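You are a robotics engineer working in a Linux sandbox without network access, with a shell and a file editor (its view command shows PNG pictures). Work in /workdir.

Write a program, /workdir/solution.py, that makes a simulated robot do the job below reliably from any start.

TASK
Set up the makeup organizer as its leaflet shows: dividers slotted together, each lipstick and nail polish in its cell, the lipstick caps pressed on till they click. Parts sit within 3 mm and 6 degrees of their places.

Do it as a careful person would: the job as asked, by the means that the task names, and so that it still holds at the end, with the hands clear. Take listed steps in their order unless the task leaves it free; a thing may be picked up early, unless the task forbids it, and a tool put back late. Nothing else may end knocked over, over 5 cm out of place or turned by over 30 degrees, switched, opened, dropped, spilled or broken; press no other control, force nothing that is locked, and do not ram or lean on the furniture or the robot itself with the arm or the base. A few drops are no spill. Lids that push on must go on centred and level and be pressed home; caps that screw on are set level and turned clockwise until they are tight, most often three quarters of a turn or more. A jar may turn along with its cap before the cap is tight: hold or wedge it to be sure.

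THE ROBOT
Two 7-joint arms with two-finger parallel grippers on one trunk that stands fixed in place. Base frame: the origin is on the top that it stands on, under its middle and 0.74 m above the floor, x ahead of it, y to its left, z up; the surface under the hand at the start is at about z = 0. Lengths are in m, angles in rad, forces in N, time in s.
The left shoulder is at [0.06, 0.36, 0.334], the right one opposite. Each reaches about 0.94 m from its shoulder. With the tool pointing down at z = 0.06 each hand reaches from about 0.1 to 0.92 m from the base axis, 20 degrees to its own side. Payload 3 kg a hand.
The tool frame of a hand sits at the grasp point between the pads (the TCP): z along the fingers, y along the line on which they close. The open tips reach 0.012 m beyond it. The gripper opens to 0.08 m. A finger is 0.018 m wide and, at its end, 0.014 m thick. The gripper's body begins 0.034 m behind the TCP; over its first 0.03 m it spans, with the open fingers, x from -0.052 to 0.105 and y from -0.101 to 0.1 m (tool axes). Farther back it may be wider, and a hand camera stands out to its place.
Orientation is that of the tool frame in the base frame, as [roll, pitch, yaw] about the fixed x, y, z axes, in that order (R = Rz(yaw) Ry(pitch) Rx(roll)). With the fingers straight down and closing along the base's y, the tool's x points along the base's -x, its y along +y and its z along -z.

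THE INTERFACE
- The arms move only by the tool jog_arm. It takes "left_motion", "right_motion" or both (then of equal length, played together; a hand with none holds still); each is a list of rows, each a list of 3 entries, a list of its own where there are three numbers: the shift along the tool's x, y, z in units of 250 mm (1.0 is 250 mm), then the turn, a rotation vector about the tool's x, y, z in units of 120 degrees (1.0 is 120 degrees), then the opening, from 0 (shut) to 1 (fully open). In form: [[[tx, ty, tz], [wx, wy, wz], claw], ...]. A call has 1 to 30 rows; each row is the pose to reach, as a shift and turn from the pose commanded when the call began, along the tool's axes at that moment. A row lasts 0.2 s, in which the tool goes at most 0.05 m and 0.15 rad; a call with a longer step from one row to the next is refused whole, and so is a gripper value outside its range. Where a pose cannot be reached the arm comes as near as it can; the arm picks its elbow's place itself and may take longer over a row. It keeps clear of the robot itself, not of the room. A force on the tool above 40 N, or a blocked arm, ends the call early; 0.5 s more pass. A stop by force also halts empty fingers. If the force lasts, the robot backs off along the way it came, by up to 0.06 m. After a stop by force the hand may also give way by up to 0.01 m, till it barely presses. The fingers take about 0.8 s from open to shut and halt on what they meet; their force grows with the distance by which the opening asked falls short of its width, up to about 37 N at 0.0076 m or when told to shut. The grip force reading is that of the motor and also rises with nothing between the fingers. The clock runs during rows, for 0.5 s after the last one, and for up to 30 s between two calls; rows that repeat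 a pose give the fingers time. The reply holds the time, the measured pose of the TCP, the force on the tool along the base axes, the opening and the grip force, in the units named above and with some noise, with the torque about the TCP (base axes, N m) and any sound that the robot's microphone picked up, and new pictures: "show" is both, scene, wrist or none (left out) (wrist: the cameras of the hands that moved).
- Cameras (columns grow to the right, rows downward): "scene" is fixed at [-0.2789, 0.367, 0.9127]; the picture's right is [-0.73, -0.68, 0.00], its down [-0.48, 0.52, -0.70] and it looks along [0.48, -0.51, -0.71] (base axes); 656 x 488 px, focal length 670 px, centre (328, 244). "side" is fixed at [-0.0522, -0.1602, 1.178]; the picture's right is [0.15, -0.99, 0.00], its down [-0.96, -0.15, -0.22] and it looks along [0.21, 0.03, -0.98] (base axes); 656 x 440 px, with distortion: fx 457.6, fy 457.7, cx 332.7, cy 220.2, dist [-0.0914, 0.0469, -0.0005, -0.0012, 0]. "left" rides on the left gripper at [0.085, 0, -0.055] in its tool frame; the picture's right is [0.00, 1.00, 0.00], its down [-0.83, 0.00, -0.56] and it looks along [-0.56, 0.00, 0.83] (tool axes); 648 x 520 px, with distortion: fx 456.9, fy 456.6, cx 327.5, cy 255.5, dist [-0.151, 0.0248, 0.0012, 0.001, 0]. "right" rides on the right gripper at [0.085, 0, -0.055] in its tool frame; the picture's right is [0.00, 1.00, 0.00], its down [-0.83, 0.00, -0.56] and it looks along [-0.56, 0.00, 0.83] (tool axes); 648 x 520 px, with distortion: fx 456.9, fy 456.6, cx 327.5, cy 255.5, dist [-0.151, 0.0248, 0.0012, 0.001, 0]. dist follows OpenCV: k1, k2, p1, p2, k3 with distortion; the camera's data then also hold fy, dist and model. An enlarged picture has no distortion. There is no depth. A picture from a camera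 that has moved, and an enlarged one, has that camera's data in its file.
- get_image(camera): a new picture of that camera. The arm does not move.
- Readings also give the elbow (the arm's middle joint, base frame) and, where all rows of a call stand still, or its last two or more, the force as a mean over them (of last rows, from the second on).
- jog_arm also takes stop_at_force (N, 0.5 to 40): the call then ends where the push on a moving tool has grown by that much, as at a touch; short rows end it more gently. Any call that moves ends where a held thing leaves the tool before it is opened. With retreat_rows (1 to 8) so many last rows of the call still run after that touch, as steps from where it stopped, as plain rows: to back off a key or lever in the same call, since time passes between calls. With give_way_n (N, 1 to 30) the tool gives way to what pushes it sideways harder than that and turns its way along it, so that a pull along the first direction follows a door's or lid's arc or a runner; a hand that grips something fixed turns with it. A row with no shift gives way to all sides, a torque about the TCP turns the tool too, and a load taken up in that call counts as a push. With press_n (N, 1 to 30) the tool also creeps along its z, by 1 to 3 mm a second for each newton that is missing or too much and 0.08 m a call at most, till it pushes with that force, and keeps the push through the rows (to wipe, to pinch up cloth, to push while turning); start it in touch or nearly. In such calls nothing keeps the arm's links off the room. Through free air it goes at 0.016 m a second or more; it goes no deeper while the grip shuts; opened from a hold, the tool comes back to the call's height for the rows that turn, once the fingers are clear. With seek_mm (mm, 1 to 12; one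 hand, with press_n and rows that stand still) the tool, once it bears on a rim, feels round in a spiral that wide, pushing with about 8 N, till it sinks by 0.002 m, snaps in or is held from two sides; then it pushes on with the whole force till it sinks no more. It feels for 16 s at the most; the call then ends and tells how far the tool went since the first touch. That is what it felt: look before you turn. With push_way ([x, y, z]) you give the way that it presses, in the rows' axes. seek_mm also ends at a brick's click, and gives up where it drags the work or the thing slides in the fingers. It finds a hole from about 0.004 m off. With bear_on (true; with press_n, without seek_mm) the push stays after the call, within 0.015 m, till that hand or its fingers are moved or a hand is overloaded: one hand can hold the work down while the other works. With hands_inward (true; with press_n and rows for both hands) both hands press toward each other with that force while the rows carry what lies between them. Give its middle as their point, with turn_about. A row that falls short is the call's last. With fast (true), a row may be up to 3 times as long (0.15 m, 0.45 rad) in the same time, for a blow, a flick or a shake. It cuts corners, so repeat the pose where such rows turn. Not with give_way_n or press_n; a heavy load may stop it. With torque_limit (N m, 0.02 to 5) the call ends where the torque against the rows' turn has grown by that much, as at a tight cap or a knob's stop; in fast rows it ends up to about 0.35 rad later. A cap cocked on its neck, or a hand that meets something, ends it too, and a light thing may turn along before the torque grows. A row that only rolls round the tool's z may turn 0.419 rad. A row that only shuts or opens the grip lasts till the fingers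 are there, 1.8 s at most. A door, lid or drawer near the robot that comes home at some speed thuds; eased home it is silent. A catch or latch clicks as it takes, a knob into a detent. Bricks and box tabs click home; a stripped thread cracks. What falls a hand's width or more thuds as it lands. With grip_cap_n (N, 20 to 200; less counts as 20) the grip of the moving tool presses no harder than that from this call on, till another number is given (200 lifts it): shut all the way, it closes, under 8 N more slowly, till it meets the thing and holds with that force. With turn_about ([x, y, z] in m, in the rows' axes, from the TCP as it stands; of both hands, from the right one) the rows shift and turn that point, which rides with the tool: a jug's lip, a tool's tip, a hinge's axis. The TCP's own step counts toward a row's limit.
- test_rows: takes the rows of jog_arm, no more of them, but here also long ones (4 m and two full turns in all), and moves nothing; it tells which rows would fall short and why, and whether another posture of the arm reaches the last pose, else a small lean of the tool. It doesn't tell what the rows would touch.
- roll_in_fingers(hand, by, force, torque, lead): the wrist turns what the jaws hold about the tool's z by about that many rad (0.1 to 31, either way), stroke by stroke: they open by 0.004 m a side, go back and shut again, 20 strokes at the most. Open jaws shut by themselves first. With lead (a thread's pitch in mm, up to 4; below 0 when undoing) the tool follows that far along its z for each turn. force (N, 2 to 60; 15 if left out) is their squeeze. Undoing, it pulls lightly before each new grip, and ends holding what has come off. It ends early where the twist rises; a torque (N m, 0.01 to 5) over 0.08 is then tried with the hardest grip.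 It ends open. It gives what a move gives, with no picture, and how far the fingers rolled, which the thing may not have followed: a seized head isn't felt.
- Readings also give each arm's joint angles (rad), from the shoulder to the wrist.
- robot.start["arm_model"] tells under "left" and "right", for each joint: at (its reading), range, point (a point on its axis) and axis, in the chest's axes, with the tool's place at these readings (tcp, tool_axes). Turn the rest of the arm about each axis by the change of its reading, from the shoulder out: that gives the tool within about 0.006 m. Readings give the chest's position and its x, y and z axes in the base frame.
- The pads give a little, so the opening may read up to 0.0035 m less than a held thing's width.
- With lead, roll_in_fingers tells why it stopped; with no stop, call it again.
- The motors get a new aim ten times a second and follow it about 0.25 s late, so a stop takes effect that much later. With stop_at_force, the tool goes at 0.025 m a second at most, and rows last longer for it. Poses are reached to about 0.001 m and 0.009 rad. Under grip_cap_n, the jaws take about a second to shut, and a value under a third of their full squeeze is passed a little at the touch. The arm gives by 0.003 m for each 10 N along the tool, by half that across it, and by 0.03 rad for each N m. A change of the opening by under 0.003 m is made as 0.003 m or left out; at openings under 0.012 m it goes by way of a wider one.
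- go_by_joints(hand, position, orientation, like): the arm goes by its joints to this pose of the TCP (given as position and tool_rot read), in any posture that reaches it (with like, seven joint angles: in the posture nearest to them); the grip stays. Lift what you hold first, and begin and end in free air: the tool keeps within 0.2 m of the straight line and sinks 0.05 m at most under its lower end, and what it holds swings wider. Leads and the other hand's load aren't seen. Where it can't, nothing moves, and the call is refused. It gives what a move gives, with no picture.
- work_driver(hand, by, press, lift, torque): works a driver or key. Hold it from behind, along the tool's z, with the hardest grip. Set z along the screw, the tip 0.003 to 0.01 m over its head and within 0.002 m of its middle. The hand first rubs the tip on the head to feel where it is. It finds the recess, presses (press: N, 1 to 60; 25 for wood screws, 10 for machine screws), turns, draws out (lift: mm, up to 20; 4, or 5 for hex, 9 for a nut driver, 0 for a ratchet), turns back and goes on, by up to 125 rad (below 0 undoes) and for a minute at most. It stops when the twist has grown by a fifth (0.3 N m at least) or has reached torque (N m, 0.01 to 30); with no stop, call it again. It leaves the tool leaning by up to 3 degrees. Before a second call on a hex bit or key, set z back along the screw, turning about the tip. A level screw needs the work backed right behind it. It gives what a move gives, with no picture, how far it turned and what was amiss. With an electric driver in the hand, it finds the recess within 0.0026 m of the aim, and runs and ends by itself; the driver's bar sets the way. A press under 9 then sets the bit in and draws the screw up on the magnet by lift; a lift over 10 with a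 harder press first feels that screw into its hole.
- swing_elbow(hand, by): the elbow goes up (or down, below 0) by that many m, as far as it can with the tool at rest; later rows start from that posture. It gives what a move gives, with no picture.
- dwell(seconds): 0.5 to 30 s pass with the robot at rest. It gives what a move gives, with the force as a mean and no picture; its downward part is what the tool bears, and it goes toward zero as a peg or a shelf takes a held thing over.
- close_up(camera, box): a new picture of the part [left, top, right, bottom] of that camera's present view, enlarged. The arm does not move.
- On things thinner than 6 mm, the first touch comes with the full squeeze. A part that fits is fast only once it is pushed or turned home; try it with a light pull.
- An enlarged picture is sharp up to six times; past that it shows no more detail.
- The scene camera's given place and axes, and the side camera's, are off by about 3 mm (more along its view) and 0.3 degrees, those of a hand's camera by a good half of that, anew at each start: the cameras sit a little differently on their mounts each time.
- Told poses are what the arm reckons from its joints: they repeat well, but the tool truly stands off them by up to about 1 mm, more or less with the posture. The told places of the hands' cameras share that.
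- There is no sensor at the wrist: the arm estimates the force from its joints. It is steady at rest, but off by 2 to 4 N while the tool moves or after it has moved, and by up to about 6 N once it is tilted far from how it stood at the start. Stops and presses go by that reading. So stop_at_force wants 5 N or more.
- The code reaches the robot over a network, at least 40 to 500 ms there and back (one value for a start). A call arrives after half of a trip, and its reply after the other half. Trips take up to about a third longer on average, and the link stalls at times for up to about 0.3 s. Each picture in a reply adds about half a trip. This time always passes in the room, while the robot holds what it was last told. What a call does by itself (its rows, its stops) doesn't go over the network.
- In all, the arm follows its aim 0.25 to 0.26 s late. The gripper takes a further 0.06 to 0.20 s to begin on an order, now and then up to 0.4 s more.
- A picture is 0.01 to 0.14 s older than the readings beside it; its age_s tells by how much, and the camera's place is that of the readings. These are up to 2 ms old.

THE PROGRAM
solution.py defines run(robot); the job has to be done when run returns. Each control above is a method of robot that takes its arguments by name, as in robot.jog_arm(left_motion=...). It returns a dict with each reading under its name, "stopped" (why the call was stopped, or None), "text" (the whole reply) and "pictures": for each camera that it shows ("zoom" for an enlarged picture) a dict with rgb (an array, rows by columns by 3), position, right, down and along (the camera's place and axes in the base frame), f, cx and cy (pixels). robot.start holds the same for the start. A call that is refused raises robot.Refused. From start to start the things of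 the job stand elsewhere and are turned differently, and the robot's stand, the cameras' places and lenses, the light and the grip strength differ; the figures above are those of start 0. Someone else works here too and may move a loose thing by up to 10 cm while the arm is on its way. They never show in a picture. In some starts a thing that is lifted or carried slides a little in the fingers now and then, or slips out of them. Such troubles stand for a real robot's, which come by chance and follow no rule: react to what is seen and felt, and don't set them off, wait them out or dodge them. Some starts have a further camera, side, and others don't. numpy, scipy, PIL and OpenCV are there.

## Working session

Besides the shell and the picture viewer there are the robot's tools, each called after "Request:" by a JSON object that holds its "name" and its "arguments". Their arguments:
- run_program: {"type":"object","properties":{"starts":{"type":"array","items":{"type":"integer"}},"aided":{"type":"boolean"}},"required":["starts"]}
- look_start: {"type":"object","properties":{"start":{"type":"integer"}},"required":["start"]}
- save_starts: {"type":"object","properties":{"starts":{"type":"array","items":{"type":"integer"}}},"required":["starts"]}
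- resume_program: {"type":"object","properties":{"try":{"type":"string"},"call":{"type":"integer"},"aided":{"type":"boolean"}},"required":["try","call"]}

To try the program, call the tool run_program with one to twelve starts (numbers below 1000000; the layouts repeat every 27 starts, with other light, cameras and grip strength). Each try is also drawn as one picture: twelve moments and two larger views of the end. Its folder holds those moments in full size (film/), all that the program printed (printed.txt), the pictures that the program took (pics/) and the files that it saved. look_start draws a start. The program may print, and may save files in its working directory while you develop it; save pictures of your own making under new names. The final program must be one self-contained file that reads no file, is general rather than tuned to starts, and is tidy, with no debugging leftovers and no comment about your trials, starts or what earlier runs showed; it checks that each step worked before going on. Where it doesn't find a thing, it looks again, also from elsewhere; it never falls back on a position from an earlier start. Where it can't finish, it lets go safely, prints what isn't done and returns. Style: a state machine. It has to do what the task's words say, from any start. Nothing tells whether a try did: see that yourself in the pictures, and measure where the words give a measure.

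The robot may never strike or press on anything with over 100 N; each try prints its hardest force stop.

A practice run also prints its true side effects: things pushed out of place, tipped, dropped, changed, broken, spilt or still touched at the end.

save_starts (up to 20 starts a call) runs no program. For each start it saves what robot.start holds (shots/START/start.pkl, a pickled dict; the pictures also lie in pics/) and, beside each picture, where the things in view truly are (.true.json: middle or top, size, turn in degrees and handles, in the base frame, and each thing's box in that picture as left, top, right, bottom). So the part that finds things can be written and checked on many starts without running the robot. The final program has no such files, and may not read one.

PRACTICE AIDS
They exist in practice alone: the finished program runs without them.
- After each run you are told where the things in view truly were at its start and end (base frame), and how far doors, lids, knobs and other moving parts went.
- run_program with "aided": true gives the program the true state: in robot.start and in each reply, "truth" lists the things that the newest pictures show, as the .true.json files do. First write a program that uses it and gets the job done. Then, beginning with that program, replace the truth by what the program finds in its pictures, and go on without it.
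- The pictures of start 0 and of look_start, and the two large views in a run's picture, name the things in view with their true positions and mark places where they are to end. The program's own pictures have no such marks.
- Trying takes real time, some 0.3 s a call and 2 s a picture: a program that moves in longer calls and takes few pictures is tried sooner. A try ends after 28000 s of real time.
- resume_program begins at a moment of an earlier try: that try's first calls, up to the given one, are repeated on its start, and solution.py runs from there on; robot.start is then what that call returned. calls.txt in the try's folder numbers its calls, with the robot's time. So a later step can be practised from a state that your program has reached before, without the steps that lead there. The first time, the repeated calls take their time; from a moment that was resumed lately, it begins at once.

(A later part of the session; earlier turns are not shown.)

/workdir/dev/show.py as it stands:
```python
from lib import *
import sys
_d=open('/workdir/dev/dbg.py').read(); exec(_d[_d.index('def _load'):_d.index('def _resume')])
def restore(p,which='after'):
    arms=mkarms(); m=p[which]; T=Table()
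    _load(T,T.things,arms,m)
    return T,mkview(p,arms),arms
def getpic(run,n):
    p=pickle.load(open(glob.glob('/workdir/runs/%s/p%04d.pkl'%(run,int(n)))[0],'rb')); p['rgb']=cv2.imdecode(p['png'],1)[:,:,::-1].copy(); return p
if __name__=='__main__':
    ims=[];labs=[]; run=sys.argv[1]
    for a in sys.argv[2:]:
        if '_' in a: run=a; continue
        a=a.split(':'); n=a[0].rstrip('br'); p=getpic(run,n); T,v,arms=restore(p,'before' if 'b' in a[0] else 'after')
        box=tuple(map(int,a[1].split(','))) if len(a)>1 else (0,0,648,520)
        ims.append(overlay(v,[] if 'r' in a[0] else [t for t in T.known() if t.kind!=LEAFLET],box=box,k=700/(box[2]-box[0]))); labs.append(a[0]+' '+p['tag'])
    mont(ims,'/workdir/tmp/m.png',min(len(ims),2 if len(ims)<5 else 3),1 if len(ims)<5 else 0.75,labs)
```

Request:
{"name": "run_program", "arguments": {"starts": [100,101,102,103,104,105,106,107,108,109], "aided": true}}

```text
start 100: the program ran to its end; ended at 409 s after 265 calls; force stops 0; side effects: none; picture: runs/028_start100/film.png
truly, at the start (base frame, m): makeup organizer middle [0.276, -0.025, 0.017], turned 147.0 degrees; long divider middle [0.454, 0.131, 0.022], turned -94.0 degrees; short divider middle [0.414, 0.134, 0.022], turned -94.0 degrees; short divider middle [0.374, 0.137, 0.022], turned -94.0 degrees; short divider middle [0.334, 0.14, 0.022], turned -94.0 degrees; red lipstick middle [0.364, -0.281, 0.033], turned -5.0 degrees; red nail polish middle [0.354, -0.159, 0.036], turned -165.0 degrees; pink lipstick middle [0.195, -0.16, 0.033], turned 134.0 degrees; pink nail polish middle [0.569, -0.397, 0.036], turned -96.0 degrees; orange lipstick middle [0.324, -0.498, 0.033], turned -112.0 degrees; orange nail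 polish middle [0.417, -0.301, 0.036], turned 168.0 degrees; purple lipstick middle [0.193, -0.376, 0.033], turned 68.0 degrees; purple nail polish middle [0.257, -0.155, 0.036], turned -163.0 degrees; lipstick cap middle [0.188, -0.464, 0.012], turned 137.0 degrees; lipstick cap middle [0.413, -0.077, 0.012], turned -88.0 degrees; lipstick cap middle [0.453, -0.007, 0.012], turned 55.0 degrees
truly, at the end (base frame, m): makeup organizer middle [0.277, -0.025, 0.017], turned 148.0 degrees; long divider middle [0.28, -0.022, 0.024], turned 147.0 degrees; short divider middle [0.278, -0.025, 0.024], turned -122.0 degrees; short divider middle [0.311, -0.047, 0.024], turned -122.0 degrees; short divider middle [0.244, -0.004, 0.024], turned -123.0 degrees; red lipstick middle [0.364, -0.281, 0.033], turned -5.0 degrees; red nail polish middle [0.354, -0.159, 0.036], turned -165.0 degrees; pink lipstick middle [0.195, -0.16, 0.033], turned 134.0 degrees; pink nail polish middle [0.569, -0.397, 0.036], turned -96.0 degrees; orange lipstick middle [0.324, -0.498, 0.033], turned -112.0 degrees; orange nail polish middle [0.417, -0.301, 0.036], turned 168.0 degrees; purple lipstick middle [0.193, -0.376, 0.033], turned 68.0 degrees; purple nail polish middle [0.257, -0.155, 0.036], turned -163.0 degrees; lipstick cap middle [0.188, -0.464, 0.012], turned 137.0 degrees; lipstick cap middle [0.413, -0.077, 0.012], turned -88.0 degrees; lipstick cap middle [0.453, -0.007, 0.012], turned 55.0 degrees
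setback: dev drop short divider insert [25.7 65.0 -0.0]
setback: dev drop
setback: the short divider did not go in
END dividers done
END stopped by dev hook
END t=409 real=646 setbacks=2

start 101: the program ran to its end; ended at 1039 s after 612 calls; force stops 0; side effects: none; picture: runs/028_start101/film.png
truly, at the start (base frame, m): makeup organizer middle [0.356, -0.2, 0.017], turned -96.0 degrees; long divider middle [0.397, 0.164, 0.022], turned -95.0 degrees; short divider middle [0.357, 0.168, 0.022], turned -95.0 degrees; short divider middle [0.317, 0.171, 0.022], turned -95.0 degrees; short divider middle [0.277, 0.174, 0.022], turned -95.0 degrees; red lipstick middle [0.618, -0.42, 0.033], turned -118.0 degrees; red nail polish middle [0.501, -0.415, 0.036], turned -21.0 degrees; pink lipstick middle [0.385, -0.075, 0.033], turned -9.0 degrees; pink nail polish middle [0.273, -0.334, 0.036], turned 18.0 degrees; orange lipstick middle [0.121, -0.146, 0.033], turned 169.0 degrees; orange nail polish middle [0.26, -0.03, 0.036], turned 150.0 degrees; purple lipstick middle [0.375, -0.376, 0.033], turned 128.0 degrees; purple nail polish middle [0.38, -0.444, 0.036], turned 74.0 degrees; lipstick cap middle [0.237, -0.193, 0.012], turned -164.0 degrees; lipstick cap middle [0.168, -0.111, 0.012], turned -109.0 degrees; lipstick cap middle [0.261, -0.416, 0.012], turned -22.0 degrees
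truly, at the end (base frame, m): makeup organizer middle [0.356, -0.2, 0.017], turned -96.0 degrees; long divider middle [0.566, 0.553, 0.002], turned 137.0 degrees; short divider middle [0.357, 0.168, 0.022], turned -95.0 degrees; short divider middle [0.317, 0.171, 0.022], turned -95.0 degrees; short divider middle [0.277, 0.174, 0.022], turned -95.0 degrees; red lipstick middle [0.618, -0.42, 0.033], turned -118.0 degrees; red nail polish middle [0.501, -0.415, 0.036], turned -21.0 degrees; pink lipstick middle [0.385, -0.075, 0.033], turned -9.0 degrees; pink nail polish middle [0.273, -0.334, 0.036], turned 18.0 degrees; orange lipstick middle [0.121, -0.146, 0.033], turned 169.0 degrees; orange nail polish middle [0.26, -0.03, 0.036], turned 150.0 degrees; purple lipstick middle [0.375, -0.376, 0.033], turned 128.0 degrees; purple nail polish middle [0.38, -0.444, 0.036], turned 74.0 degrees; lipstick cap middle [0.237, -0.193, 0.012], turned -164.0 degrees; lipstick cap middle [0.168, -0.111, 0.012], turned -109.0 degrees; lipstick cap middle [0.261, -0.416, 0.012], turned -22.0 degrees
setback: dev drop long divider insert [9.5 75.7 -0.0]
setback: dev drop
setback: the long divider is not where it was
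setback: the long divider slipped out of the fingers
setback: not found: long divider
setback: not found: long divider
setback: not found: long divider
setback: not found: long divider
setback: not found: long divider
setback: not found: long divider
setback: not found: long divider
END stopped by dev hook
END t=1039 real=1096 setbacks=10

start 102: the program ran to its end; ended at 616 s after 295 calls; force stops 0; side effects: none; picture: runs/028_start102/film.png
truly, at the start (base frame, m): makeup organizer middle [0.272, 0.025, 0.017], turned 0.0 degrees; long divider middle [0.376, 0.194, 0.022], turned -75.0 degrees; short divider middle [0.337, 0.183, 0.022], turned -75.0 degrees; short divider middle [0.299, 0.173, 0.022], turned -75.0 degrees; short divider middle [0.26, 0.162, 0.022], turned -75.0 degrees; red lipstick middle [0.369, -0.066, 0.033], turned 2.0 degrees; red nail polish middle [0.335, -0.125, 0.036], turned -114.0 degrees; pink lipstick middle [0.23, -0.082, 0.033], turned 163.0 degrees; pink nail polish middle [0.423, -0.487, 0.036], turned 13.0 degrees; orange lipstick middle [0.285, -0.252, 0.033], turned -9.0 degrees; orange nail polish middle [0.162, -0.427, 0.036], turned 54.0 degrees; purple lipstick middle [0.405, -0.207, 0.033], turned 58.0 degrees; purple nail polish middle [0.372, -0.381, 0.036], turned -66.0 degrees; lipstick cap middle [0.244, -0.193, 0.012], turned -33.0 degrees; lipstick cap middle [0.259, -0.434, 0.012], turned 14.0 degrees; lipstick cap middle [0.328, -0.502, 0.012], turned 26.0 degrees
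truly, at the end (base frame, m): makeup organizer middle [0.272, 0.025, 0.017], turned 0.0 degrees; long divider middle [0.272, 0.022, 0.024], turned 0.0 degrees; short divider middle [0.232, 0.026, 0.024], turned 90.0 degrees; short divider middle [0.312, 0.026, 0.024], turned 90.0 degrees; short divider middle [0.272, 0.025, 0.024], turned 90.0 degrees; red lipstick middle [0.369, -0.066, 0.033], turned 2.0 degrees; red nail polish middle [0.335, -0.125, 0.036], turned -114.0 degrees; pink lipstick middle [0.23, -0.082, 0.033], turned 163.0 degrees; pink nail polish middle [0.423, -0.487, 0.036], turned 13.0 degrees; orange lipstick middle [0.285, -0.252, 0.033], turned -9.0 degrees; orange nail polish middle [0.162, -0.427, 0.036], turned 54.0 degrees; purple lipstick middle [0.405, -0.207, 0.033], turned 58.0 degrees; purple nail polish middle [0.372, -0.381, 0.036], turned -66.0 degrees; lipstick cap middle [0.244, -0.193, 0.012], turned -33.0 degrees; lipstick cap middle [0.259, -0.434, 0.012], turned 14.0 degrees; lipstick cap middle [0.328, -0.502, 0.012], turned 26.0 degrees
setback: dev drop short divider insert [4.5 5.0 -0.0]
setback: dev drop
END dividers done
END stopped by dev hook
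END t=614 real=889 setbacks=1

start 103: the program ran to its end; ended at 442 s after 269 calls; force stops 0; side effects: none; picture: runs/028_start103/film.png
truly, at the start (base frame, m): makeup organizer middle [0.386, 0.005, 0.017], turned 11.0 degrees; long divider middle [0.423, 0.255, 0.022], turned -104.0 degrees; short divider middle [0.384, 0.265, 0.022], turned -104.0 degrees; short divider middle [0.345, 0.275, 0.022], turned -104.0 degrees; short divider middle [0.307, 0.284, 0.022], turned -104.0 degrees; red lipstick middle [0.104, -0.23, 0.033], turned 145.0 degrees; red nail polish middle [0.35, 0.165, 0.036], turned -55.0 degrees; pink lipstick middle [0.44, -0.213, 0.033], turned -89.0 degrees; pink nail polish middle [0.319, -0.329, 0.036], turned -102.0 degrees; orange lipstick middle [0.154, -0.251, 0.033], turned -90.0 degrees; orange nail polish middle [0.203, -0.17, 0.036], turned -13.0 degrees; purple lipstick middle [0.294, -0.107, 0.033], turned -9.0 degrees; purple nail polish middle [0.402, -0.38, 0.036], turned -85.0 degrees; lipstick cap middle [0.333, -0.492, 0.012], turned -20.0 degrees; lipstick cap middle [0.53, -0.4, 0.012], turned 78.0 degrees; lipstick cap middle [0.367, -0.101, 0.012], turned -81.0 degrees
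truly, at the end (base frame, m): makeup organizer middle [0.386, 0.005, 0.017], turned 11.0 degrees; long divider middle [0.387, 0.001, 0.024], turned -170.0 degrees; short divider middle [0.386, 0.005, 0.024], turned 101.0 degrees; short divider middle [0.347, -0.002, 0.024], turned 101.0 degrees; short divider middle [0.425, 0.013, 0.024], turned 101.0 degrees; red lipstick middle [0.104, -0.23, 0.033], turned 145.0 degrees; red nail polish middle [0.35, 0.165, 0.036], turned -55.0 degrees; pink lipstick middle [0.44, -0.213, 0.033], turned -89.0 degrees; pink nail polish middle [0.319, -0.329, 0.036], turned -102.0 degrees; orange lipstick middle [0.154, -0.251, 0.033], turned -90.0 degrees; orange nail polish middle [0.203, -0.17, 0.036], turned -13.0 degrees; purple lipstick middle [0.294, -0.107, 0.033], turned -9.0 degrees; purple nail polish middle [0.402, -0.38, 0.036], turned -85.0 degrees; lipstick cap middle [0.333, -0.492, 0.012], turned -20.0 degrees; lipstick cap middle [0.53, -0.4, 0.012], turned 78.0 degrees; lipstick cap middle [0.367, -0.101, 0.012], turned -81.0 degrees
setback: dev drop long divider carry [-5.9 -41.9 -0.0]
setback: dev drop
END dividers done
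END stopped by dev hook
END t=442 real=656 setbacks=1

start 104: the program ran to its end; ended at 391 s after 233 calls; force stops 0; side effects: none; picture: runs/028_start104/film.png
truly, at the start (base frame, m): makeup organizer middle [0.314, -0.022, 0.017], turned 103.0 degrees; long divider middle [0.418, 0.163, 0.022], turned -85.0 degrees; short divider middle [0.378, 0.16, 0.022], turned -85.0 degrees; short divider middle [0.338, 0.156, 0.022], turned -85.0 degrees; short divider middle [0.299, 0.152, 0.022], turned -85.0 degrees; red lipstick middle [0.456, -0.108, 0.033], turned 136.0 degrees; red nail polish middle [0.369, -0.467, 0.036], turned -104.0 degrees; pink lipstick middle [0.343, -0.149, 0.033], turned -162.0 degrees; pink nail polish middle [0.267, -0.173, 0.036], turned -177.0 degrees; orange lipstick middle [0.205, -0.254, 0.033], turned -105.0 degrees; orange nail polish middle [0.184, -0.156, 0.036], turned -5.0 degrees; purple lipstick middle [0.454, -0.517, 0.033], turned -150.0 degrees; purple nail polish middle [0.515, -0.549, 0.036], turned -25.0 degrees; lipstick cap middle [0.272, -0.23, 0.012], turned 26.0 degrees; lipstick cap middle [0.336, -0.198, 0.012], turned 94.0 degrees; lipstick cap middle [0.47, -0.391, 0.012], turned 134.0 degrees
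truly, at the end (base frame, m): makeup organizer middle [0.315, -0.023, 0.017], turned 103.0 degrees; long divider middle [0.319, -0.022, 0.024], turned -77.0 degrees; short divider middle [0.324, -0.062, 0.024], turned -168.0 degrees; short divider middle [0.311, 0.075, 0.014], turned -167.0 degrees; short divider middle [0.314, -0.023, 0.024], turned -168.0 degrees; red lipstick middle [0.456, -0.108, 0.033], turned 136.0 degrees; red nail polish middle [0.369, -0.467, 0.036], turned -104.0 degrees; pink lipstick middle [0.343, -0.149, 0.033], turned -162.0 degrees; pink nail polish middle [0.267, -0.173, 0.036], turned -177.0 degrees; orange lipstick middle [0.205, -0.254, 0.033], turned -105.0 degrees; orange nail polish middle [0.184, -0.156, 0.036], turned -5.0 degrees; purple lipstick middle [0.454, -0.517, 0.033], turned -150.0 degrees; purple nail polish middle [0.515, -0.549, 0.036], turned -25.0 degrees; lipstick cap middle [0.272, -0.23, 0.012], turned 26.0 degrees; lipstick cap middle [0.336, -0.198, 0.012], turned 94.0 degrees; lipstick cap middle [0.47, -0.391, 0.012], turned 134.0 degrees
setback: dev drop short divider insert [5.2 58.4 -0.0]
setback: dev drop
setback: no way to take the short divider
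setback: no way to take the short divider
setback: no way to take the short divider
setback: no way to take the short divider
setback: no way to take the short divider
setback: no way to take the short divider
setback: no way to take the short divider
setback: no way to take the short divider
setback: no way to take the short divider
END stopped by dev hook
END t=391 real=598 setbacks=10

start 105: the program ran to its end; ended at 253 s after 139 calls; force stops 0; side effects: none; picture: runs/028_start105/film.png
truly, at the start (base frame, m): makeup organizer middle [0.388, -0.139, 0.017], turned 5.0 degrees; long divider middle [0.408, 0.118, 0.022], turned -102.0 degrees; short divider middle [0.369, 0.126, 0.022], turned -102.0 degrees; short divider middle [0.329, 0.134, 0.022], turned -102.0 degrees; short divider middle [0.29, 0.142, 0.022], turned -102.0 degrees; red lipstick middle [0.162, -0.459, 0.033], turned 161.0 degrees; red nail polish middle [0.242, -0.048, 0.036], turned 35.0 degrees; pink lipstick middle [0.317, -0.489, 0.033], turned -145.0 degrees; pink nail polish middle [0.102, -0.153, 0.036], turned -40.0 degrees; orange lipstick middle [0.496, -0.333, 0.033], turned -85.0 degrees; orange nail polish middle [0.346, -0.012, 0.036], turned 40.0 degrees; purple lipstick middle [0.245, -0.176, 0.033], turned -58.0 degrees; purple nail polish middle [0.346, -0.324, 0.036], turned 166.0 degrees; lipstick cap middle [0.237, -0.4, 0.012], turned 161.0 degrees; lipstick cap middle [0.394, -0.459, 0.012], turned -178.0 degrees; lipstick cap middle [0.296, -0.405, 0.012], turned 132.0 degrees
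truly, at the end (base frame, m): makeup organizer middle [0.343, -0.105, 0.017], turned 5.0 degrees; long divider middle [0.341, -0.047, 0.025], turned -11.0 degrees; short divider middle [0.369, 0.126, 0.022], turned -102.0 degrees; short divider middle [0.329, 0.134, 0.022], turned -102.0 degrees; short divider middle [0.29, 0.142, 0.022], turned -102.0 degrees; red lipstick middle [0.162, -0.459, 0.033], turned 161.0 degrees; red nail polish middle [0.242, -0.048, 0.036], turned 35.0 degrees; pink lipstick middle [0.317, -0.489, 0.033], turned -145.0 degrees; pink nail polish middle [0.102, -0.153, 0.036], turned -40.0 degrees; orange lipstick middle [0.496, -0.333, 0.033], turned -85.0 degrees; orange nail polish middle [0.346, -0.012, 0.036], turned 40.0 degrees; purple lipstick middle [0.245, -0.176, 0.033], turned -58.0 degrees; purple nail polish middle [0.346, -0.324, 0.036], turned 166.0 degrees; lipstick cap middle [0.237, -0.4, 0.012], turned 161.0 degrees; lipstick cap middle [0.394, -0.459, 0.012], turned -178.0 degrees; lipstick cap middle [0.296, -0.405, 0.012], turned 132.0 degrees
setback: the views of the tray disagree
setback: dev drop long divider insert [-1.9 77.1 -0.0]
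setback: dev drop
setback: no way to take the long divider
setback: no way to take the long divider
setback: no way to take the long divider
setback: no way to take the long divider
setback: no way to take the long divider
setback: no way to take the long divider
setback: no way to take the long divider
setback: no way to take the long divider
END stopped by dev hook
END t=253 real=319 setbacks=10

start 106: the program ran to its end; ended at 852 s after 408 calls; force stops 0; side effects: none; picture: runs/028_start106/film.png
truly, at the start (base frame, m): makeup organizer middle [0.154, -0.125, 0.017], turned 116.0 degrees; long divider middle [0.492, 0.249, 0.022], turned -85.0 degrees; short divider middle [0.452, 0.246, 0.022], turned -85.0 degrees; short divider middle [0.412, 0.242, 0.022], turned -85.0 degrees; short divider middle [0.373, 0.239, 0.022], turned -85.0 degrees; red lipstick middle [0.465, -0.146, 0.033], turned 121.0 degrees; red nail polish middle [0.373, -0.043, 0.036], turned 6.0 degrees; pink lipstick middle [0.311, -0.053, 0.033], turned -36.0 degrees; pink nail polish middle [0.386, -0.112, 0.036], turned -118.0 degrees; orange lipstick middle [0.452, -0.227, 0.033], turned 58.0 degrees; orange nail polish middle [0.303, -0.191, 0.036], turned 106.0 degrees; purple lipstick middle [0.453, -0.042, 0.033], turned 86.0 degrees; purple nail polish middle [0.367, -0.404, 0.036], turned 30.0 degrees; lipstick cap middle [0.191, 0.057, 0.012], turned -36.0 degrees; lipstick cap middle [0.531, -0.371, 0.012], turned 123.0 degrees; lipstick cap middle [0.173, -0.302, 0.012], turned -31.0 degrees
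truly, at the end (base frame, m): makeup organizer middle [0.155, -0.126, 0.017], turned 116.0 degrees; long divider middle [0.159, -0.124, 0.024], turned 116.0 degrees; short divider middle [0.156, -0.126, 0.024], turned -154.0 degrees; short divider middle [0.173, -0.162, 0.024], turned -154.0 degrees; short divider middle [0.137, -0.091, 0.024], turned -154.0 degrees; red lipstick middle [0.465, -0.146, 0.033], turned 121.0 degrees; red nail polish middle [0.373, -0.043, 0.036], turned 6.0 degrees; pink lipstick middle [0.311, -0.053, 0.033], turned -36.0 degrees; pink nail polish middle [0.386, -0.112, 0.036], turned -118.0 degrees; orange lipstick middle [0.452, -0.227, 0.033], turned 58.0 degrees; orange nail polish middle [0.303, -0.191, 0.036], turned 106.0 degrees; purple lipstick middle [0.453, -0.042, 0.033], turned 86.0 degrees; purple nail polish middle [0.367, -0.404, 0.036], turned 30.0 degrees; lipstick cap middle [0.191, 0.057, 0.012], turned -36.0 degrees; lipstick cap middle [0.531, -0.371, 0.012], turned 123.0 degrees; lipstick cap middle [0.173, -0.302, 0.012], turned -31.0 degrees
setback: dev drop long divider insert [151.9 192.5 -0.0]
setback: dev drop
setback: the long divider is not where it was
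setback: the short divider did not go in
setback: the short divider did not go in
END dividers done
END stopped by dev hook
END t=850 real=1176 setbacks=4

start 107: the program ran to its end; ended at 546 s after 286 calls; force stops 0; side effects: none; picture: runs/028_start107/film.png
truly, at the start (base frame, m): makeup organizer middle [0.348, -0.144, 0.017], turned -5.0 degrees; long divider middle [0.368, 0.16, 0.022], turned -99.0 degrees; short divider middle [0.329, 0.166, 0.022], turned -99.0 degrees; short divider middle [0.289, 0.173, 0.022], turned -99.0 degrees; short divider middle [0.25, 0.179, 0.022], turned -99.0 degrees; red lipstick middle [0.456, -0.431, 0.033], turned -133.0 degrees; red nail polish middle [0.294, -0.048, 0.036], turned -128.0 degrees; pink lipstick middle [0.292, -0.331, 0.033], turned 53.0 degrees; pink nail polish middle [0.412, -0.245, 0.036], turned 47.0 degrees; orange lipstick middle [0.374, -0.309, 0.033], turned -77.0 degrees; orange nail polish middle [0.443, -0.02, 0.036], turned -90.0 degrees; purple lipstick middle [0.072, -0.092, 0.033], turned 177.0 degrees; purple nail polish middle [0.329, -0.235, 0.036], turned -119.0 degrees; lipstick cap middle [0.151, -0.257, 0.012], turned -44.0 degrees; lipstick cap middle [0.228, -0.4, 0.012], turned -126.0 degrees; lipstick cap middle [0.584, -0.256, 0.012], turned -140.0 degrees
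truly, at the end (base frame, m): makeup organizer middle [0.348, -0.144, 0.017], turned -5.0 degrees; long divider middle [0.347, -0.148, 0.024], turned 175.0 degrees; short divider middle [0.388, -0.147, 0.024], turned 85.0 degrees; short divider middle [0.308, -0.14, 0.024], turned 85.0 degrees; short divider middle [0.348, -0.144, 0.024], turned 85.0 degrees; red lipstick middle [0.456, -0.431, 0.033], turned -133.0 degrees; red nail polish middle [0.294, -0.048, 0.036], turned -128.0 degrees; pink lipstick middle [0.292, -0.331, 0.033], turned 53.0 degrees; pink nail polish middle [0.412, -0.245, 0.036], turned 47.0 degrees; orange lipstick middle [0.374, -0.309, 0.033], turned -77.0 degrees; orange nail polish middle [0.443, -0.02, 0.036], turned -90.0 degrees; purple lipstick middle [0.072, -0.092, 0.033], turned 177.0 degrees; purple nail polish middle [0.329, -0.235, 0.036], turned -119.0 degrees; lipstick cap middle [0.151, -0.257, 0.012], turned -44.0 degrees; lipstick cap middle [0.228, -0.4, 0.012], turned -126.0 degrees; lipstick cap middle [0.584, -0.256, 0.012], turned -140.0 degrees
setback: dev drop long divider carry [-7.3 -104.5 -0.0]
setback: dev drop
END dividers done
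END stopped by dev hook
END t=545 real=783 setbacks=1

start 108: the program ran to its end; ended at 305 s after 179 calls; force stops 0; side effects: mk short0 is still touched; picture: runs/028_start108/film.png
truly, at the start (base frame, m): makeup organizer middle [0.223, -0.211, 0.017], turned 176.0 degrees; long divider middle [0.37, 0.174, 0.022], turned -90.0 degrees; short divider middle [0.33, 0.174, 0.022], turned -90.0 degrees; short divider middle [0.29, 0.174, 0.022], turned -90.0 degrees; short divider middle [0.25, 0.174, 0.022], turned -90.0 degrees; red lipstick middle [0.301, -0.115, 0.033], turned 129.0 degrees; red nail polish middle [0.393, -0.152, 0.036], turned -4.0 degrees; pink lipstick middle [0.553, -0.507, 0.033], turned 6.0 degrees; pink nail polish middle [0.22, -0.526, 0.036], turned 25.0 degrees; orange lipstick middle [0.094, -0.17, 0.033], turned -32.0 degrees; orange nail polish middle [0.332, -0.471, 0.036], turned -71.0 degrees; purple lipstick middle [0.374, -0.276, 0.033], turned -32.0 degrees; purple nail polish middle [0.284, -0.346, 0.036], turned 152.0 degrees; lipstick cap middle [0.303, 0.005, 0.012], turned -3.0 degrees; lipstick cap middle [0.357, -0.082, 0.012], turned -132.0 degrees; lipstick cap middle [0.356, -0.332, 0.012], turned -12.0 degrees
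truly, at the end (base frame, m): makeup organizer middle [0.222, -0.211, 0.017], turned 176.0 degrees; long divider middle [0.222, -0.207, 0.024], turned -4.0 degrees; short divider middle [0.339, 0.039, 0.172], turned 91.0 degrees; short divider middle [0.291, 0.174, 0.022], turned -90.0 degrees; short divider middle [0.251, 0.174, 0.022], turned -90.0 degrees; red lipstick middle [0.301, -0.115, 0.033], turned 129.0 degrees; red nail polish middle [0.393, -0.152, 0.036], turned -4.0 degrees; pink lipstick middle [0.553, -0.507, 0.033], turned 6.0 degrees; pink nail polish middle [0.22, -0.526, 0.036], turned 25.0 degrees; orange lipstick middle [0.094, -0.17, 0.033], turned -32.0 degrees; orange nail polish middle [0.332, -0.471, 0.036], turned -71.0 degrees; purple lipstick middle [0.374, -0.276, 0.033], turned -32.0 degrees; purple nail polish middle [0.284, -0.346, 0.036], turned 152.0 degrees; lipstick cap middle [0.302, 0.002, 0.012], turned -93.0 degrees; lipstick cap middle [0.357, -0.082, 0.012], turned -132.0 degrees; lipstick cap middle [0.356, -0.332, 0.012], turned -12.0 degrees
setback: dev drop short divider carry [-11.8 -43.7 -0.0]
setback: dev drop
setback: no way to put down the short divider
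setback: no way to put down the short divider
setback: no way to put down the short divider
setback: no way to put down the short divider
setback: no way to put down the short divider
setback: no way to put down the short divider
setback: no way to put down the short divider
setback: no way to put down the short divider
setback: no way to put down the short divider
END stopped by dev hook
END t=300 real=442 setbacks=10

start 109: the program ran to its end; ended at 438 s after 266 calls; force stops 0; side effects: none; picture: runs/028_start109/film.png
truly, at the start (base frame, m): makeup organizer middle [0.232, -0.134, 0.017], turned -9.0 degrees; long divider middle [0.4, 0.158, 0.022], turned -127.0 degrees; short divider middle [0.368, 0.182, 0.022], turned -127.0 degrees; short divider middle [0.336, 0.206, 0.022], turned -127.0 degrees; short divider middle [0.303, 0.23, 0.022], turned -127.0 degrees; red lipstick middle [0.552, -0.437, 0.033], turned -24.0 degrees; red nail polish middle [0.388, -0.28, 0.036], turned -120.0 degrees; pink lipstick middle [0.177, 0.076, 0.033], turned -46.0 degrees; pink nail polish middle [0.257, -0.015, 0.036], turned -42.0 degrees; orange lipstick middle [0.303, -0.236, 0.033], turned -138.0 degrees; orange nail polish middle [0.438, -0.074, 0.036], turned -99.0 degrees; purple lipstick middle [0.404, -0.015, 0.033], turned -27.0 degrees; purple nail polish middle [0.42, -0.444, 0.036], turned 166.0 degrees; lipstick cap middle [0.21, -0.33, 0.012], turned 80.0 degrees; lipstick cap middle [0.302, -0.418, 0.012], turned 13.0 degrees; lipstick cap middle [0.072, -0.117, 0.012], turned 18.0 degrees
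truly, at the end (base frame, m): makeup organizer middle [0.233, -0.134, 0.017], turned -9.0 degrees; long divider middle [0.233, -0.138, 0.024], turned 171.0 degrees; short divider middle [0.233, -0.134, 0.024], turned 82.0 degrees; short divider middle [0.273, -0.14, 0.024], turned 81.0 degrees; short divider middle [0.193, -0.128, 0.024], turned 81.0 degrees; red lipstick middle [0.552, -0.437, 0.033], turned -24.0 degrees; red nail polish middle [0.388, -0.28, 0.036], turned -120.0 degrees; pink lipstick middle [0.177, 0.076, 0.033], turned -46.0 degrees; pink nail polish middle [0.257, -0.015, 0.036], turned -42.0 degrees; orange lipstick middle [0.303, -0.236, 0.033], turned -138.0 degrees; orange nail polish middle [0.438, -0.074, 0.036], turned -99.0 degrees; purple lipstick middle [0.404, -0.015, 0.033], turned -27.0 degrees; purple nail polish middle [0.42, -0.444, 0.036], turned 166.0 degrees; lipstick cap middle [0.21, -0.33, 0.012], turned 80.0 degrees; lipstick cap middle [0.302, -0.418, 0.012], turned 13.0 degrees; lipstick cap middle [0.072, -0.117, 0.012], turned 18.0 degrees
setback: dev drop short divider insert [21.7 139.2 -0.0]
setback: dev drop
END dividers done
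END stopped by dev hook
END t=438 real=673 setbacks=1
```

```bash
cd /workdir/dev; ./sm 028 1500; grep -H FALLEN ../runs/028*/log.txt | cut -c8-200 | awk '!s[$0]++' | head -30
```

```text
== 028_start100 ; #76 long L0|in 0.5; #111 short L0|in 0.1; #144 short L0|!!dev drop short insert [25.7 65.0 -0.0]|LOST short|!!dev drop|SEARCH #162 [250s]; #179 short L25|slip(0.6,0.5,0.46)|in 22.9!|in 1.3; #226 short R0|in -0.0|ENDs done|END stopped by dev hook|END t=409 real=646 setbacks=2
== 028_start101 ; #70 long L0|!!dev drop long insert [9.5 75.7 -0.0]|LOST long|!!dev drop|SEARCH #90 [164s]; #115 long R25|SD139 long R50|LOST long|!!long is not where it was|SEARCH #147 [277s]; #163 long L38|LOST long|!!long slipped out of the fingers|SEARCH #188 [355s]|!!not found: long|SEARCH #245 [443s]|!!not found: long|SEARCH #298 [524s]|!!not found: long|SEARCH #366 [638s]|!!not found: long|SEARCH #422 [726s]|!!not found: long|SEARCH #479 [820s]|!!not found: long|SEARCH #547 [933s]|!!not found: long|END stopped by dev hook|END t=1039 real=1096 setbacks=10
== 028_start102 SEARCH #23 [39s]|FOUND purple lip [404.6 -210.1 32.4] up [ 0. -0.  1.]  [-0.4 -3.1 -0.6] 0/0; #76 long R0|in 0.7; #117 short R0|in -0.3; #152 short R12|!!dev drop short insert [4.5 5.0 -0.0]|LOST short|!!dev drop|SEARCH #172 [359s]; #186 short R38|SD211 short R44; #220 short R60|in 0.2; #258 short R0|in 0.7|ENDs done|END stopped by dev hook|END t=614 real=889 setbacks=1
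== 028_start103 ; #70 long R0|!!dev drop long carry [-5.9 -41.9 -0.0]|LOST long|!!dev drop|SEARCH #92 [150s]; #116 long R0|in 0.3; #159 short R0|in 0.0; #198 short R0|in 0.1; #233 short R0|in -0.1|ENDs done|END stopped by dev hook|END t=442 real=656 setbacks=1
== 028_start104 ; #76 long R0|in 0.1; #116 short R0|in 0.1; #154 short L0|in 0.5; #188 short R0|!!dev drop short insert [5.2 58.4 -0.0]|LOST short|!!dev drop|SEARCH #212 [353s]|!!no way to take the short x9|END stopped by dev hook|END t=391 real=598 setbacks=10
== 028_start105 LOST tray|FOUND tray [343.1 -105.3 16.8] up [0.001 0.002 1.   ]  [0.1 -0.3 -0.2] 0/0|!!views of the tray disagree; #97 long R0|!!dev drop long insert [-1.9 77.1 -0.0]|LOST long|!!dev drop|SEARCH #121 [222s]|!!no way to take the long x8|END stopped by dev hook|END t=253 real=319 setbacks=10
== 028_start106 ; #79 long L0|!!dev drop long insert [151.9 192.5 -0.0]|LOST long|!!dev drop|SEARCH #99 [198s]; #123 long L38|SD141 long L52; #150 long L60|LOST long|!!long is not where it was|SEARCH #155 [328s]; #171 long L38|slip(0.9,0.9,-5.46)|SD193 long L46; #202 long R52|slip(0.8,-0.3,0.07)|SD225 long R38; #234 long R25|in 0.3; #278 short L0|in 21.7!|in 0.0; #325 short L0|in 25.6!|in 0.5; #373 short L0|in 0.2|ENDs done|END stopped by dev hook|END t=850 real=1176 setbacks=4
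== 028_start107 ; #74 long R12|!!dev drop long carry [-7.3 -104.5 -0.0]|LOST long|!!dev drop|SEARCH #96 [180s]; #117 long L1|in 0.5; #153 short R0|slip(0.1,-0.3,-0.44)|in 0.0; #198 short R0|slip(0.5,-0.3,0.23)|in 0.8; #242 short R0|in -0.1|ENDs done|END stopped by dev hook|END t=545 real=783 setbacks=1
== 028_start108 ; #70 long L12|in 0.0; #107 short L0|!!dev drop short carry [-11.8 -43.7 -0.0]|LOST short|!!dev drop|SEARCH #123 [223s]; #140 short R0|!!no way to put down the short x9|END stopped by dev hook|END t=300 real=442 setbacks=10
== 028_start109 ; #70 long L0|in 0.5; #105 short L0|in -0.0; #140 short R12|in 0.2; #185 short R12|!!dev drop short insert [21.7 139.2 -0.0]|LOST short|!!dev drop|SEARCH #210 [347s]; #223 short R25|in 0.2|ENDs done|END stopped by dev hook|END t=438 real=673 setbacks=1
/028_start100/log.txt:      FALLEN short divider ('[341.4 25.3 30.3]', 'up', array([0.499, 0.001, 0.866]), ' vs truth [-0.6 0.3 0.3] tilt 30/30')
/028_start101/log.txt:      FALLEN long divider ('[343.2 -130.9 32.3]', 'up', array([-0.251,  0.968,  0.001]), ' vs truth [0.2 -0.9 -0.7] tilt 90/90')
/028_start101/log.txt:      FALLEN long divider ('[561.5 374.3 2.0]', 'up', array([ 0., -1., -0.]), ' vs truth [0.5 0.3 0.0] tilt 90/90')
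/028_start101/log.txt:      FALLEN long divider None
/028_start102/log.txt:      FALLEN short divider ('[245.5 14.1 37.9]', 'up', array([0.136, 0.99 , 0.027]), ' vs truth [0.5 0.1 -1.1] tilt 88/90')
/028_start103/log.txt:      FALLEN long divider ('[408.4 197.4 19.0]', 'up', array([-0.081,  0.007,  0.997]), ' vs truth [0.4 0.4 -1.0] tilt 5/4')
/028_start104/log.txt:      FALLEN short divider ('[311.1 73.0 10.3]', 'up', array([-0.011, -0.029,  1.   ]), ' vs truth [0.1 -2.0 -3.7] tilt 2/0')
/028_start105/log.txt:      FALLEN long divider ('[340.7 -47.3 25.3]', 'up', array([-0.193, -0.809,  0.555]), ' vs truth [-0.3 -0.3 0.3] tilt 56/57')
/028_start106/log.txt:      FALLEN long divider ('[321.5 72.9 2.0]', 'up', array([ 0., -1.,  0.]), ' vs truth [-0.5 -0.1 0.0] tilt 90/90')
/028_start106/log.txt:      FALLEN long divider ('[191.7 234.5 2.0]', 'up', array([ 0., -1.,  0.]), ' vs truth [-0.3 0.5 0.0] tilt 90/90')
/028_start107/log.txt:      FALLEN long divider ('[359.8 47.1 24.2]', 'up', array([-0.109,  0.013,  0.994]), ' vs truth [-0.2 0.1 1.2] tilt 6/7')
/028_start108/log.txt:      FALLEN short divider ('[339.8 39.3 2.0]', 'up', array([-0., -1., -0.]), ' vs truth [-0.2 0.3 0.0] tilt 90/90')
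/028_start109/log.txt:      FALLEN short divider ('[295.0 -3.2 14.0]', 'up', array([ 0., -0.,  1.]), ' vs truth [0.0 -0.2 0.0] tilt 0/0')
```

```bash
cd /workdir/dev; ./lg 028_start101 115 188 | cut -c1-150; echo; ./lg 028_start106 123 155 '^[0-9]* (held|fit long|LOST|>>)|^[A-Z]|stop' | cut -c1-150
```

```text
115 FALLEN long divider ('[343.2 -130.9 32.3]', 'up', array([-0.251,  0.968,  0.001]), ' vs [0.2 -0.9 -0.7] tilt 90/90')
CHOOSE #115 [211s]
APPROACH #115 [211s] long divider right tilt 25
#116 221.2 jog r p[376.1 -684.7 349.8] F[-1.3, -0.3, -0.5] gap 46.1/0
123 fit long divider s=0.78 d[-0.4 0.1 0.1](-0.2) vs [-0.2 -0.8 -0.6] tilt 90/90
124 fit long divider s=0.80 d[-0.2 0.1 0.3](0.1) vs [-0.4 -0.7 -0.4] tilt 90/90
124 fit tray s=0.65 d[-0.4 -0.4 -0.6](-0.2) vs [-0.9 -1.1 -0.8] tilt 0/0
124 fit pink lipstick s=0.68 d[-0.2 0.1 -0.4](0.0) vs [-0.2 -0.6 -0.5] tilt 0/0
#125 237.5 jog r p[345.3 -111.6 137.4] F[-0.6, -0.6, 0.3] gap 46.1/0
#126 241.6 jog r p[345.3 -111.3 87.7] F[-0.3, -0.5, 1.6] gap 46.1/0
127 fit long divider s=0.69 d[0.7 -0.2 -0.2](-0.2) vs [0.3 -0.9 -0.6] tilt 90/90
128 fit long divider s=0.71 d[0.0 0.0 -0.1](0.1) vs [0.3 -0.9 -0.7] tilt 90/90
#129 243.9 jog r p[345.8 -112.2 87.8] F[-0.4, -0.8, 1.7] gap 46.1/0
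TAKE #129 [244s]
#130 247.0 jog r p[345.8 -111.3 52.4] F[-0.8, 0.3, 0.3] gap 46.1/0
#131 248.8 jog r p[345.9 -111.5 48.1] F[-0.5, 0.1, 0.1] gap 46.1/0
#132 250.5 jog r p[346.0 -111.4 48.2] F[-0.6, 0.1, 0.2] gap 27.1/28
#133 253.4 jog r p[346.2 -112.0 78.2] F[0.2, 0.6, -0.5] gap 27.1/28
#134 255.0 jog r p[346.0 -112.2 133.3] F[-0.3, -0.7, 0.0] gap 27.1/28
CARRY #134 [255s]
136 held long divider s=0.84 [-0.0 0.1 -0.3](-0.02 -0.16 -0.11) vs [-0.3 -0.6 0.7] tilt 90/90
SET_DOWN #139 [262s] long divider right tilt 50
141 held long divider s=0.81 [0.1 0.1 -0.4](-0.05 -0.22 -0.09) vs [0.5 -0.4 0.0] tilt 90/90
#142 268.7 jog r p[465.4 347.0 110.2] F[0.0, -1.7, -1.3] gap 27.1/28
#143 271.0 jog r p[465.1 347.6 104.2] F[-0.2, -1.5, 1.6] gap 27.1/28
#144 272.6 jog r p[465.2 347.5 103.0] F[-0.2, -2.0, -0.6] gap 35.0/0
#145 275.3 jog r p[465.4 347.6 132.7] F[0.2, -0.3, -0.8] gap 35.0/0
#146 276.9 jog r p[464.6 347.3 187.4] F[-0.6, -1.6, -1.3] gap 35.0/0
CHECK #146 [277s]
147 LOST long divider
147 >> setback: the long divider is not where it was
RECOVER #147 [277s]
CHOOSE #147 [277s]
SEARCH #147 [277s]
163 FALLEN long divider ('[561.5 374.3 2.0]', 'up', array([ 0., -1., -0.]), ' vs [0.5 0.3 0.0] tilt 90/90')
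CHOOSE #163 [305s]
APPROACH #163 [305s] long divider left tilt 38
#164 315.2 jog l p[500.0 339.6 189.5] F[-4.0, 1.4, 1.5] gap 46.3/0
168 fit long divider s=0.87 d[-0.6 -0.8 0.3](-0.1) vs [-0.1 -0.5 0.3] tilt 90/90
169 fit long divider s=0.85 d[-0.1 -0.1 0.1](-0.1) vs [-0.2 -0.6 0.5] tilt 90/90
#170 323.4 jog l p[501.2 357.5 102.9] F[0.0, -0.5, -0.2] gap 46.3/0
#171 327.5 jog l p[501.0 357.5 52.9] F[-0.9, 0.3, 1.7] gap 46.3/0
172 fit long divider s=0.83 d[0.2 0.5 -0.1](0.2) vs [-0.0 -0.1 0.4] tilt 90/90
173 fit long divider s=0.85 d[0.0 -0.1 0.1](0.0) vs [0.0 -0.2 0.5] tilt 90/90
#174 329.3 jog l p[500.9 357.5 53.0] F[-1.0, 0.3, 1.7] gap 46.3/0
TAKE #174 [329s]
#175 332.4 jog l p[501.4 357.0 18.2] F[-0.7, -0.1, 0.7] gap 46.3/0
#176 334.4 jog l p[501.4 357.1 15.4] F[-1.2, -0.5, 1.5] gap 46.3/0 stopped in row 5 (left hand): the force on the tool changed by as much as was asked
#177 336.0 jog l p[501.4 357.1 15.4] F[-1.2, -0.6, 1.2] gap 26.9/28
#178 338.9 jog l p[500.9 357.7 44.9] F[-0.3, 1.3, 0.2] gap 26.9/27
#179 340.4 jog l p[500.8 356.9 100.1] F[-1.9, 1.5, 0.6] gap 26.9/28
CARRY #179 [340s]
181 held long divider s=0.86 [-0.0 0.2 -0.0](0.15 0.03 -0.17) vs [-0.6 -0.5 0.3] tilt 90/90
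#186 351.2 go_ l p[537.3 504.8 86.1] F[0.2, 1.0, 1.0] gap 0.0/17 stopped (left hand): the held thing left the tool; the commanded pose is now the meas
186 LOST long divider
186 >> setback: the long divider slipped out of the fingers
RECOVER #186 [351s]
#187 353.9 jog l p[537.0 506.8 116.1] F[-1.9, 0.4, 0.7] gap 0.0/16
#188 355.4 jog l p[537.2 507.0 171.1] F[0.0, 0.3, 2.4] gap 0.0/16
CHOOSE #188 [355s]
SEARCH #188 [355s]

CHOOSE #123 [248s]
APPROACH #123 [248s] long divider left tilt 38
TAKE #132 [277s]
#134 282.3 jog l p[313.5 90.2 15.3] F[-0.4, -0.7, 1.7] gap 46.1/0 stopped in row 5 (left hand): the force on the tool changed by as much as was asked;
CARRY #137 [289s]
SET_DOWN #141 [299s] long divider left tilt 52
#145 308.9 jog l p[209.3 215.6 61.9] F[-0.2, 0.8, -0.3] gap 26.6/42 stopped in row 8 (left hand): the force on the tool changed by as much as was aske
CHECK #148 [316s]
CHOOSE #150 [316s]
APPROACH #150 [316s] long divider left tilt 60
RECOVER #155 [328s]
CHOOSE #155 [328s]
SEARCH #155 [328s]
```

```bash
cd /workdir/dev; ./lg 028_start106 137 156 | cut -c1-150; ./lg 028_start106 186 236 'held|fit long|^[A-Z]|stop' | cut -c1-130;  python3 show.py 028_start106 140 143 149 150 153 155 2>&1 | tail -3
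```

```text
#137 289.0 jog l p[312.8 90.2 100.7] F[-0.2, 0.4, -1.9] gap 26.6/42
CARRY #137 [289s]
139 held long divider s=0.87 [0.2 -0.1 -0.0](-0.06 0.04 0.16) vs [0.5 -0.6 0.7] tilt 90/90
SET_DOWN #141 [299s] long divider left tilt 52
143 held long divider s=0.89 [0.1 -0.1 0.0](-0.06 -0.02 0.17) vs [0.6 -0.1 0.1] tilt 90/90
#144 306.2 jog l p[209.1 215.9 67.4] F[0.4, -0.3, 0.4] gap 26.6/42
#145 308.9 jog l p[209.3 215.6 61.9] F[-0.2, 0.8, -0.3] gap 26.6/42 stopped in row 8 (left hand): the force on the tool changed by as much as was aske
#146 310.6 jog l p[209.3 215.6 61.9] F[-0.2, 1.0, -0.8] gap 34.7/0
#147 313.8 jog l p[209.4 216.0 92.1] F[-0.5, 0.4, -2.0] gap 34.7/0
#148 315.5 jog l p[209.5 215.7 146.4] F[0.2, -0.7, -1.7] gap 34.7/0
CHECK #148 [316s]
149 fit long divider s=0.19 d[-3.3 -0.8 1.3](0.2) vs [25.8 -31.9 17.0] tilt 90/90
150 fit long divider s=0.19 d[-0.1 0.8 0.2](11.9) vs [22.3 -24.4 15.6] tilt 90/90
CHOOSE #150 [316s]
APPROACH #150 [316s] long divider left tilt 60
#151 320.1 jog l p[209.6 215.7 146.7] F[0.7, -0.5, -2.2] gap 21.8/0
155 LOST long divider
155 >> setback: the long divider is not where it was
RECOVER #155 [328s]
CHOOSE #155 [328s]
SEARCH #155 [328s]
#186 406.2 jog l p[236.7 190.2 15.3] F[-0.4, -0.7, 0.7] gap 45.7/0 stopped in row 5 (left hand): the force on the tool changed by 
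CARRY #189 [413s]
191 held long divider s=0.87 [0.9 -0.2 0.9](-0.09 -5.46 0.23) vs [-0.2 0.1 0.5] tilt 90/90 SLIP
SET_DOWN #193 [424s] long divider left tilt 46
195 held long divider s=0.86 [-0.0 -0.1 -0.1](0.67 0.05 -0.40) vs [0.4 -0.2 -0.3] tilt 89/89
#197 434.1 jog l p[206.6 213.2 145.2] F[0.8, 0.2, 0.2] gap 26.6/42 stopped in row 8 (left hand): the force on the tool changed by 
CHECK #200 [441s]
201 fit long divider s=0.84 d[1.1 0.1 -0.2](-0.2) vs [0.2 0.1 0.5] tilt 90/90
202 fit long divider s=0.82 d[0.0 -0.3 0.3](-0.3) vs [0.3 -0.2 0.8] tilt 90/90
CHOOSE #202 [441s]
APPROACH #202 [441s] long divider right tilt 52
211 fit long divider s=0.94 d[-1.0 1.0 -0.5](0.8) vs [-0.7 0.8 0.3] tilt 90/90
212 fit long divider s=0.98 d[0.1 0.2 0.1](-0.0) vs [-0.7 1.0 0.3] tilt 90/90
215 fit long divider s=0.94 d[-0.1 -0.3 -0.0](0.0) vs [-0.8 0.7 0.3] tilt 90/90
216 fit long divider s=0.98 d[0.1 0.2 0.1](-0.1) vs [-0.7 0.8 0.4] tilt 90/90
TAKE #217 [470s]
CARRY #221 [483s]
223 held long divider s=0.88 [0.8 0.4 -0.3](0.17 0.07 0.39) vs [-1.1 0.8 0.3] tilt 90/90 SLIP
SET_DOWN #225 [490s] long divider right tilt 38
227 held long divider s=0.90 [-0.0 0.0 0.0](0.03 0.00 0.03) vs [0.2 0.1 0.7] tilt 0/0
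#229 501.0 jog r p[218.1 230.9 28.7] F[-2.1, -1.2, 1.6] gap 3.2/42 stopped in row 8 (right hand): the force on the tool changed by
CHECK #232 [508s]
233 fit long divider s=0.71 d[-1.4 -1.2 -0.7](0.1) vs [-1.3 -0.6 -0.1] tilt 0/0
234 fit long divider s=0.70 d[-0.1 -0.1 0.3](0.0) vs [-1.4 -0.7 0.2] tilt 0/0
CHOOSE #234 [508s]
APPROACH #234 [508s] long divider right tilt 25
    p=pickle.load(open(glob.glob('/workdir/runs/%s/p%04d.pkl'%(run,int(n)))[0],'rb')); p['rgb']=cv2.imdecode(p['png'],1)[:,:,::-1].copy(); return p
                       ~~~~~~~~~~~~~~~~~~~~~~~~~~~~~~~~~~~~~~~~~~~~~~~~~~~~^^^
IndexError: list index out of range
```

```bash
cd /workdir/dev; ./lg 028_start101 188 245 '.' | cut -c1-150 | head; ls ../runs/028_start101/p0{19,20,21}*.pkl | xargs -n1 basename | tr '\n' ' '; python3 show.py 028_start101 $(ls ../runs/028_start101/p0{19,20}*.pkl | head -4 | xargs -n1 basename | sed 's/p0//;s/.pkl//')
```

```text
#188 355.4 jog l p[537.2 507.0 171.1] F[0.0, 0.3, 2.4] gap 0.0/16
CHOOSE #188 [355s]
SEARCH #188 [355s]
201 FALLEN long divider None
245 >> setback: not found: long divider
RECOVER #245 [443s]
CHOOSE #245 [443s]
SEARCH #245 [443s]
p0193.pkl p0196.pkl p0199.pkl p0201.pkl p0203.pkl p0205.pkl p0208.pkl p0210.pkl p0212.pkl p0214.pkl p0217.pkl 
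```

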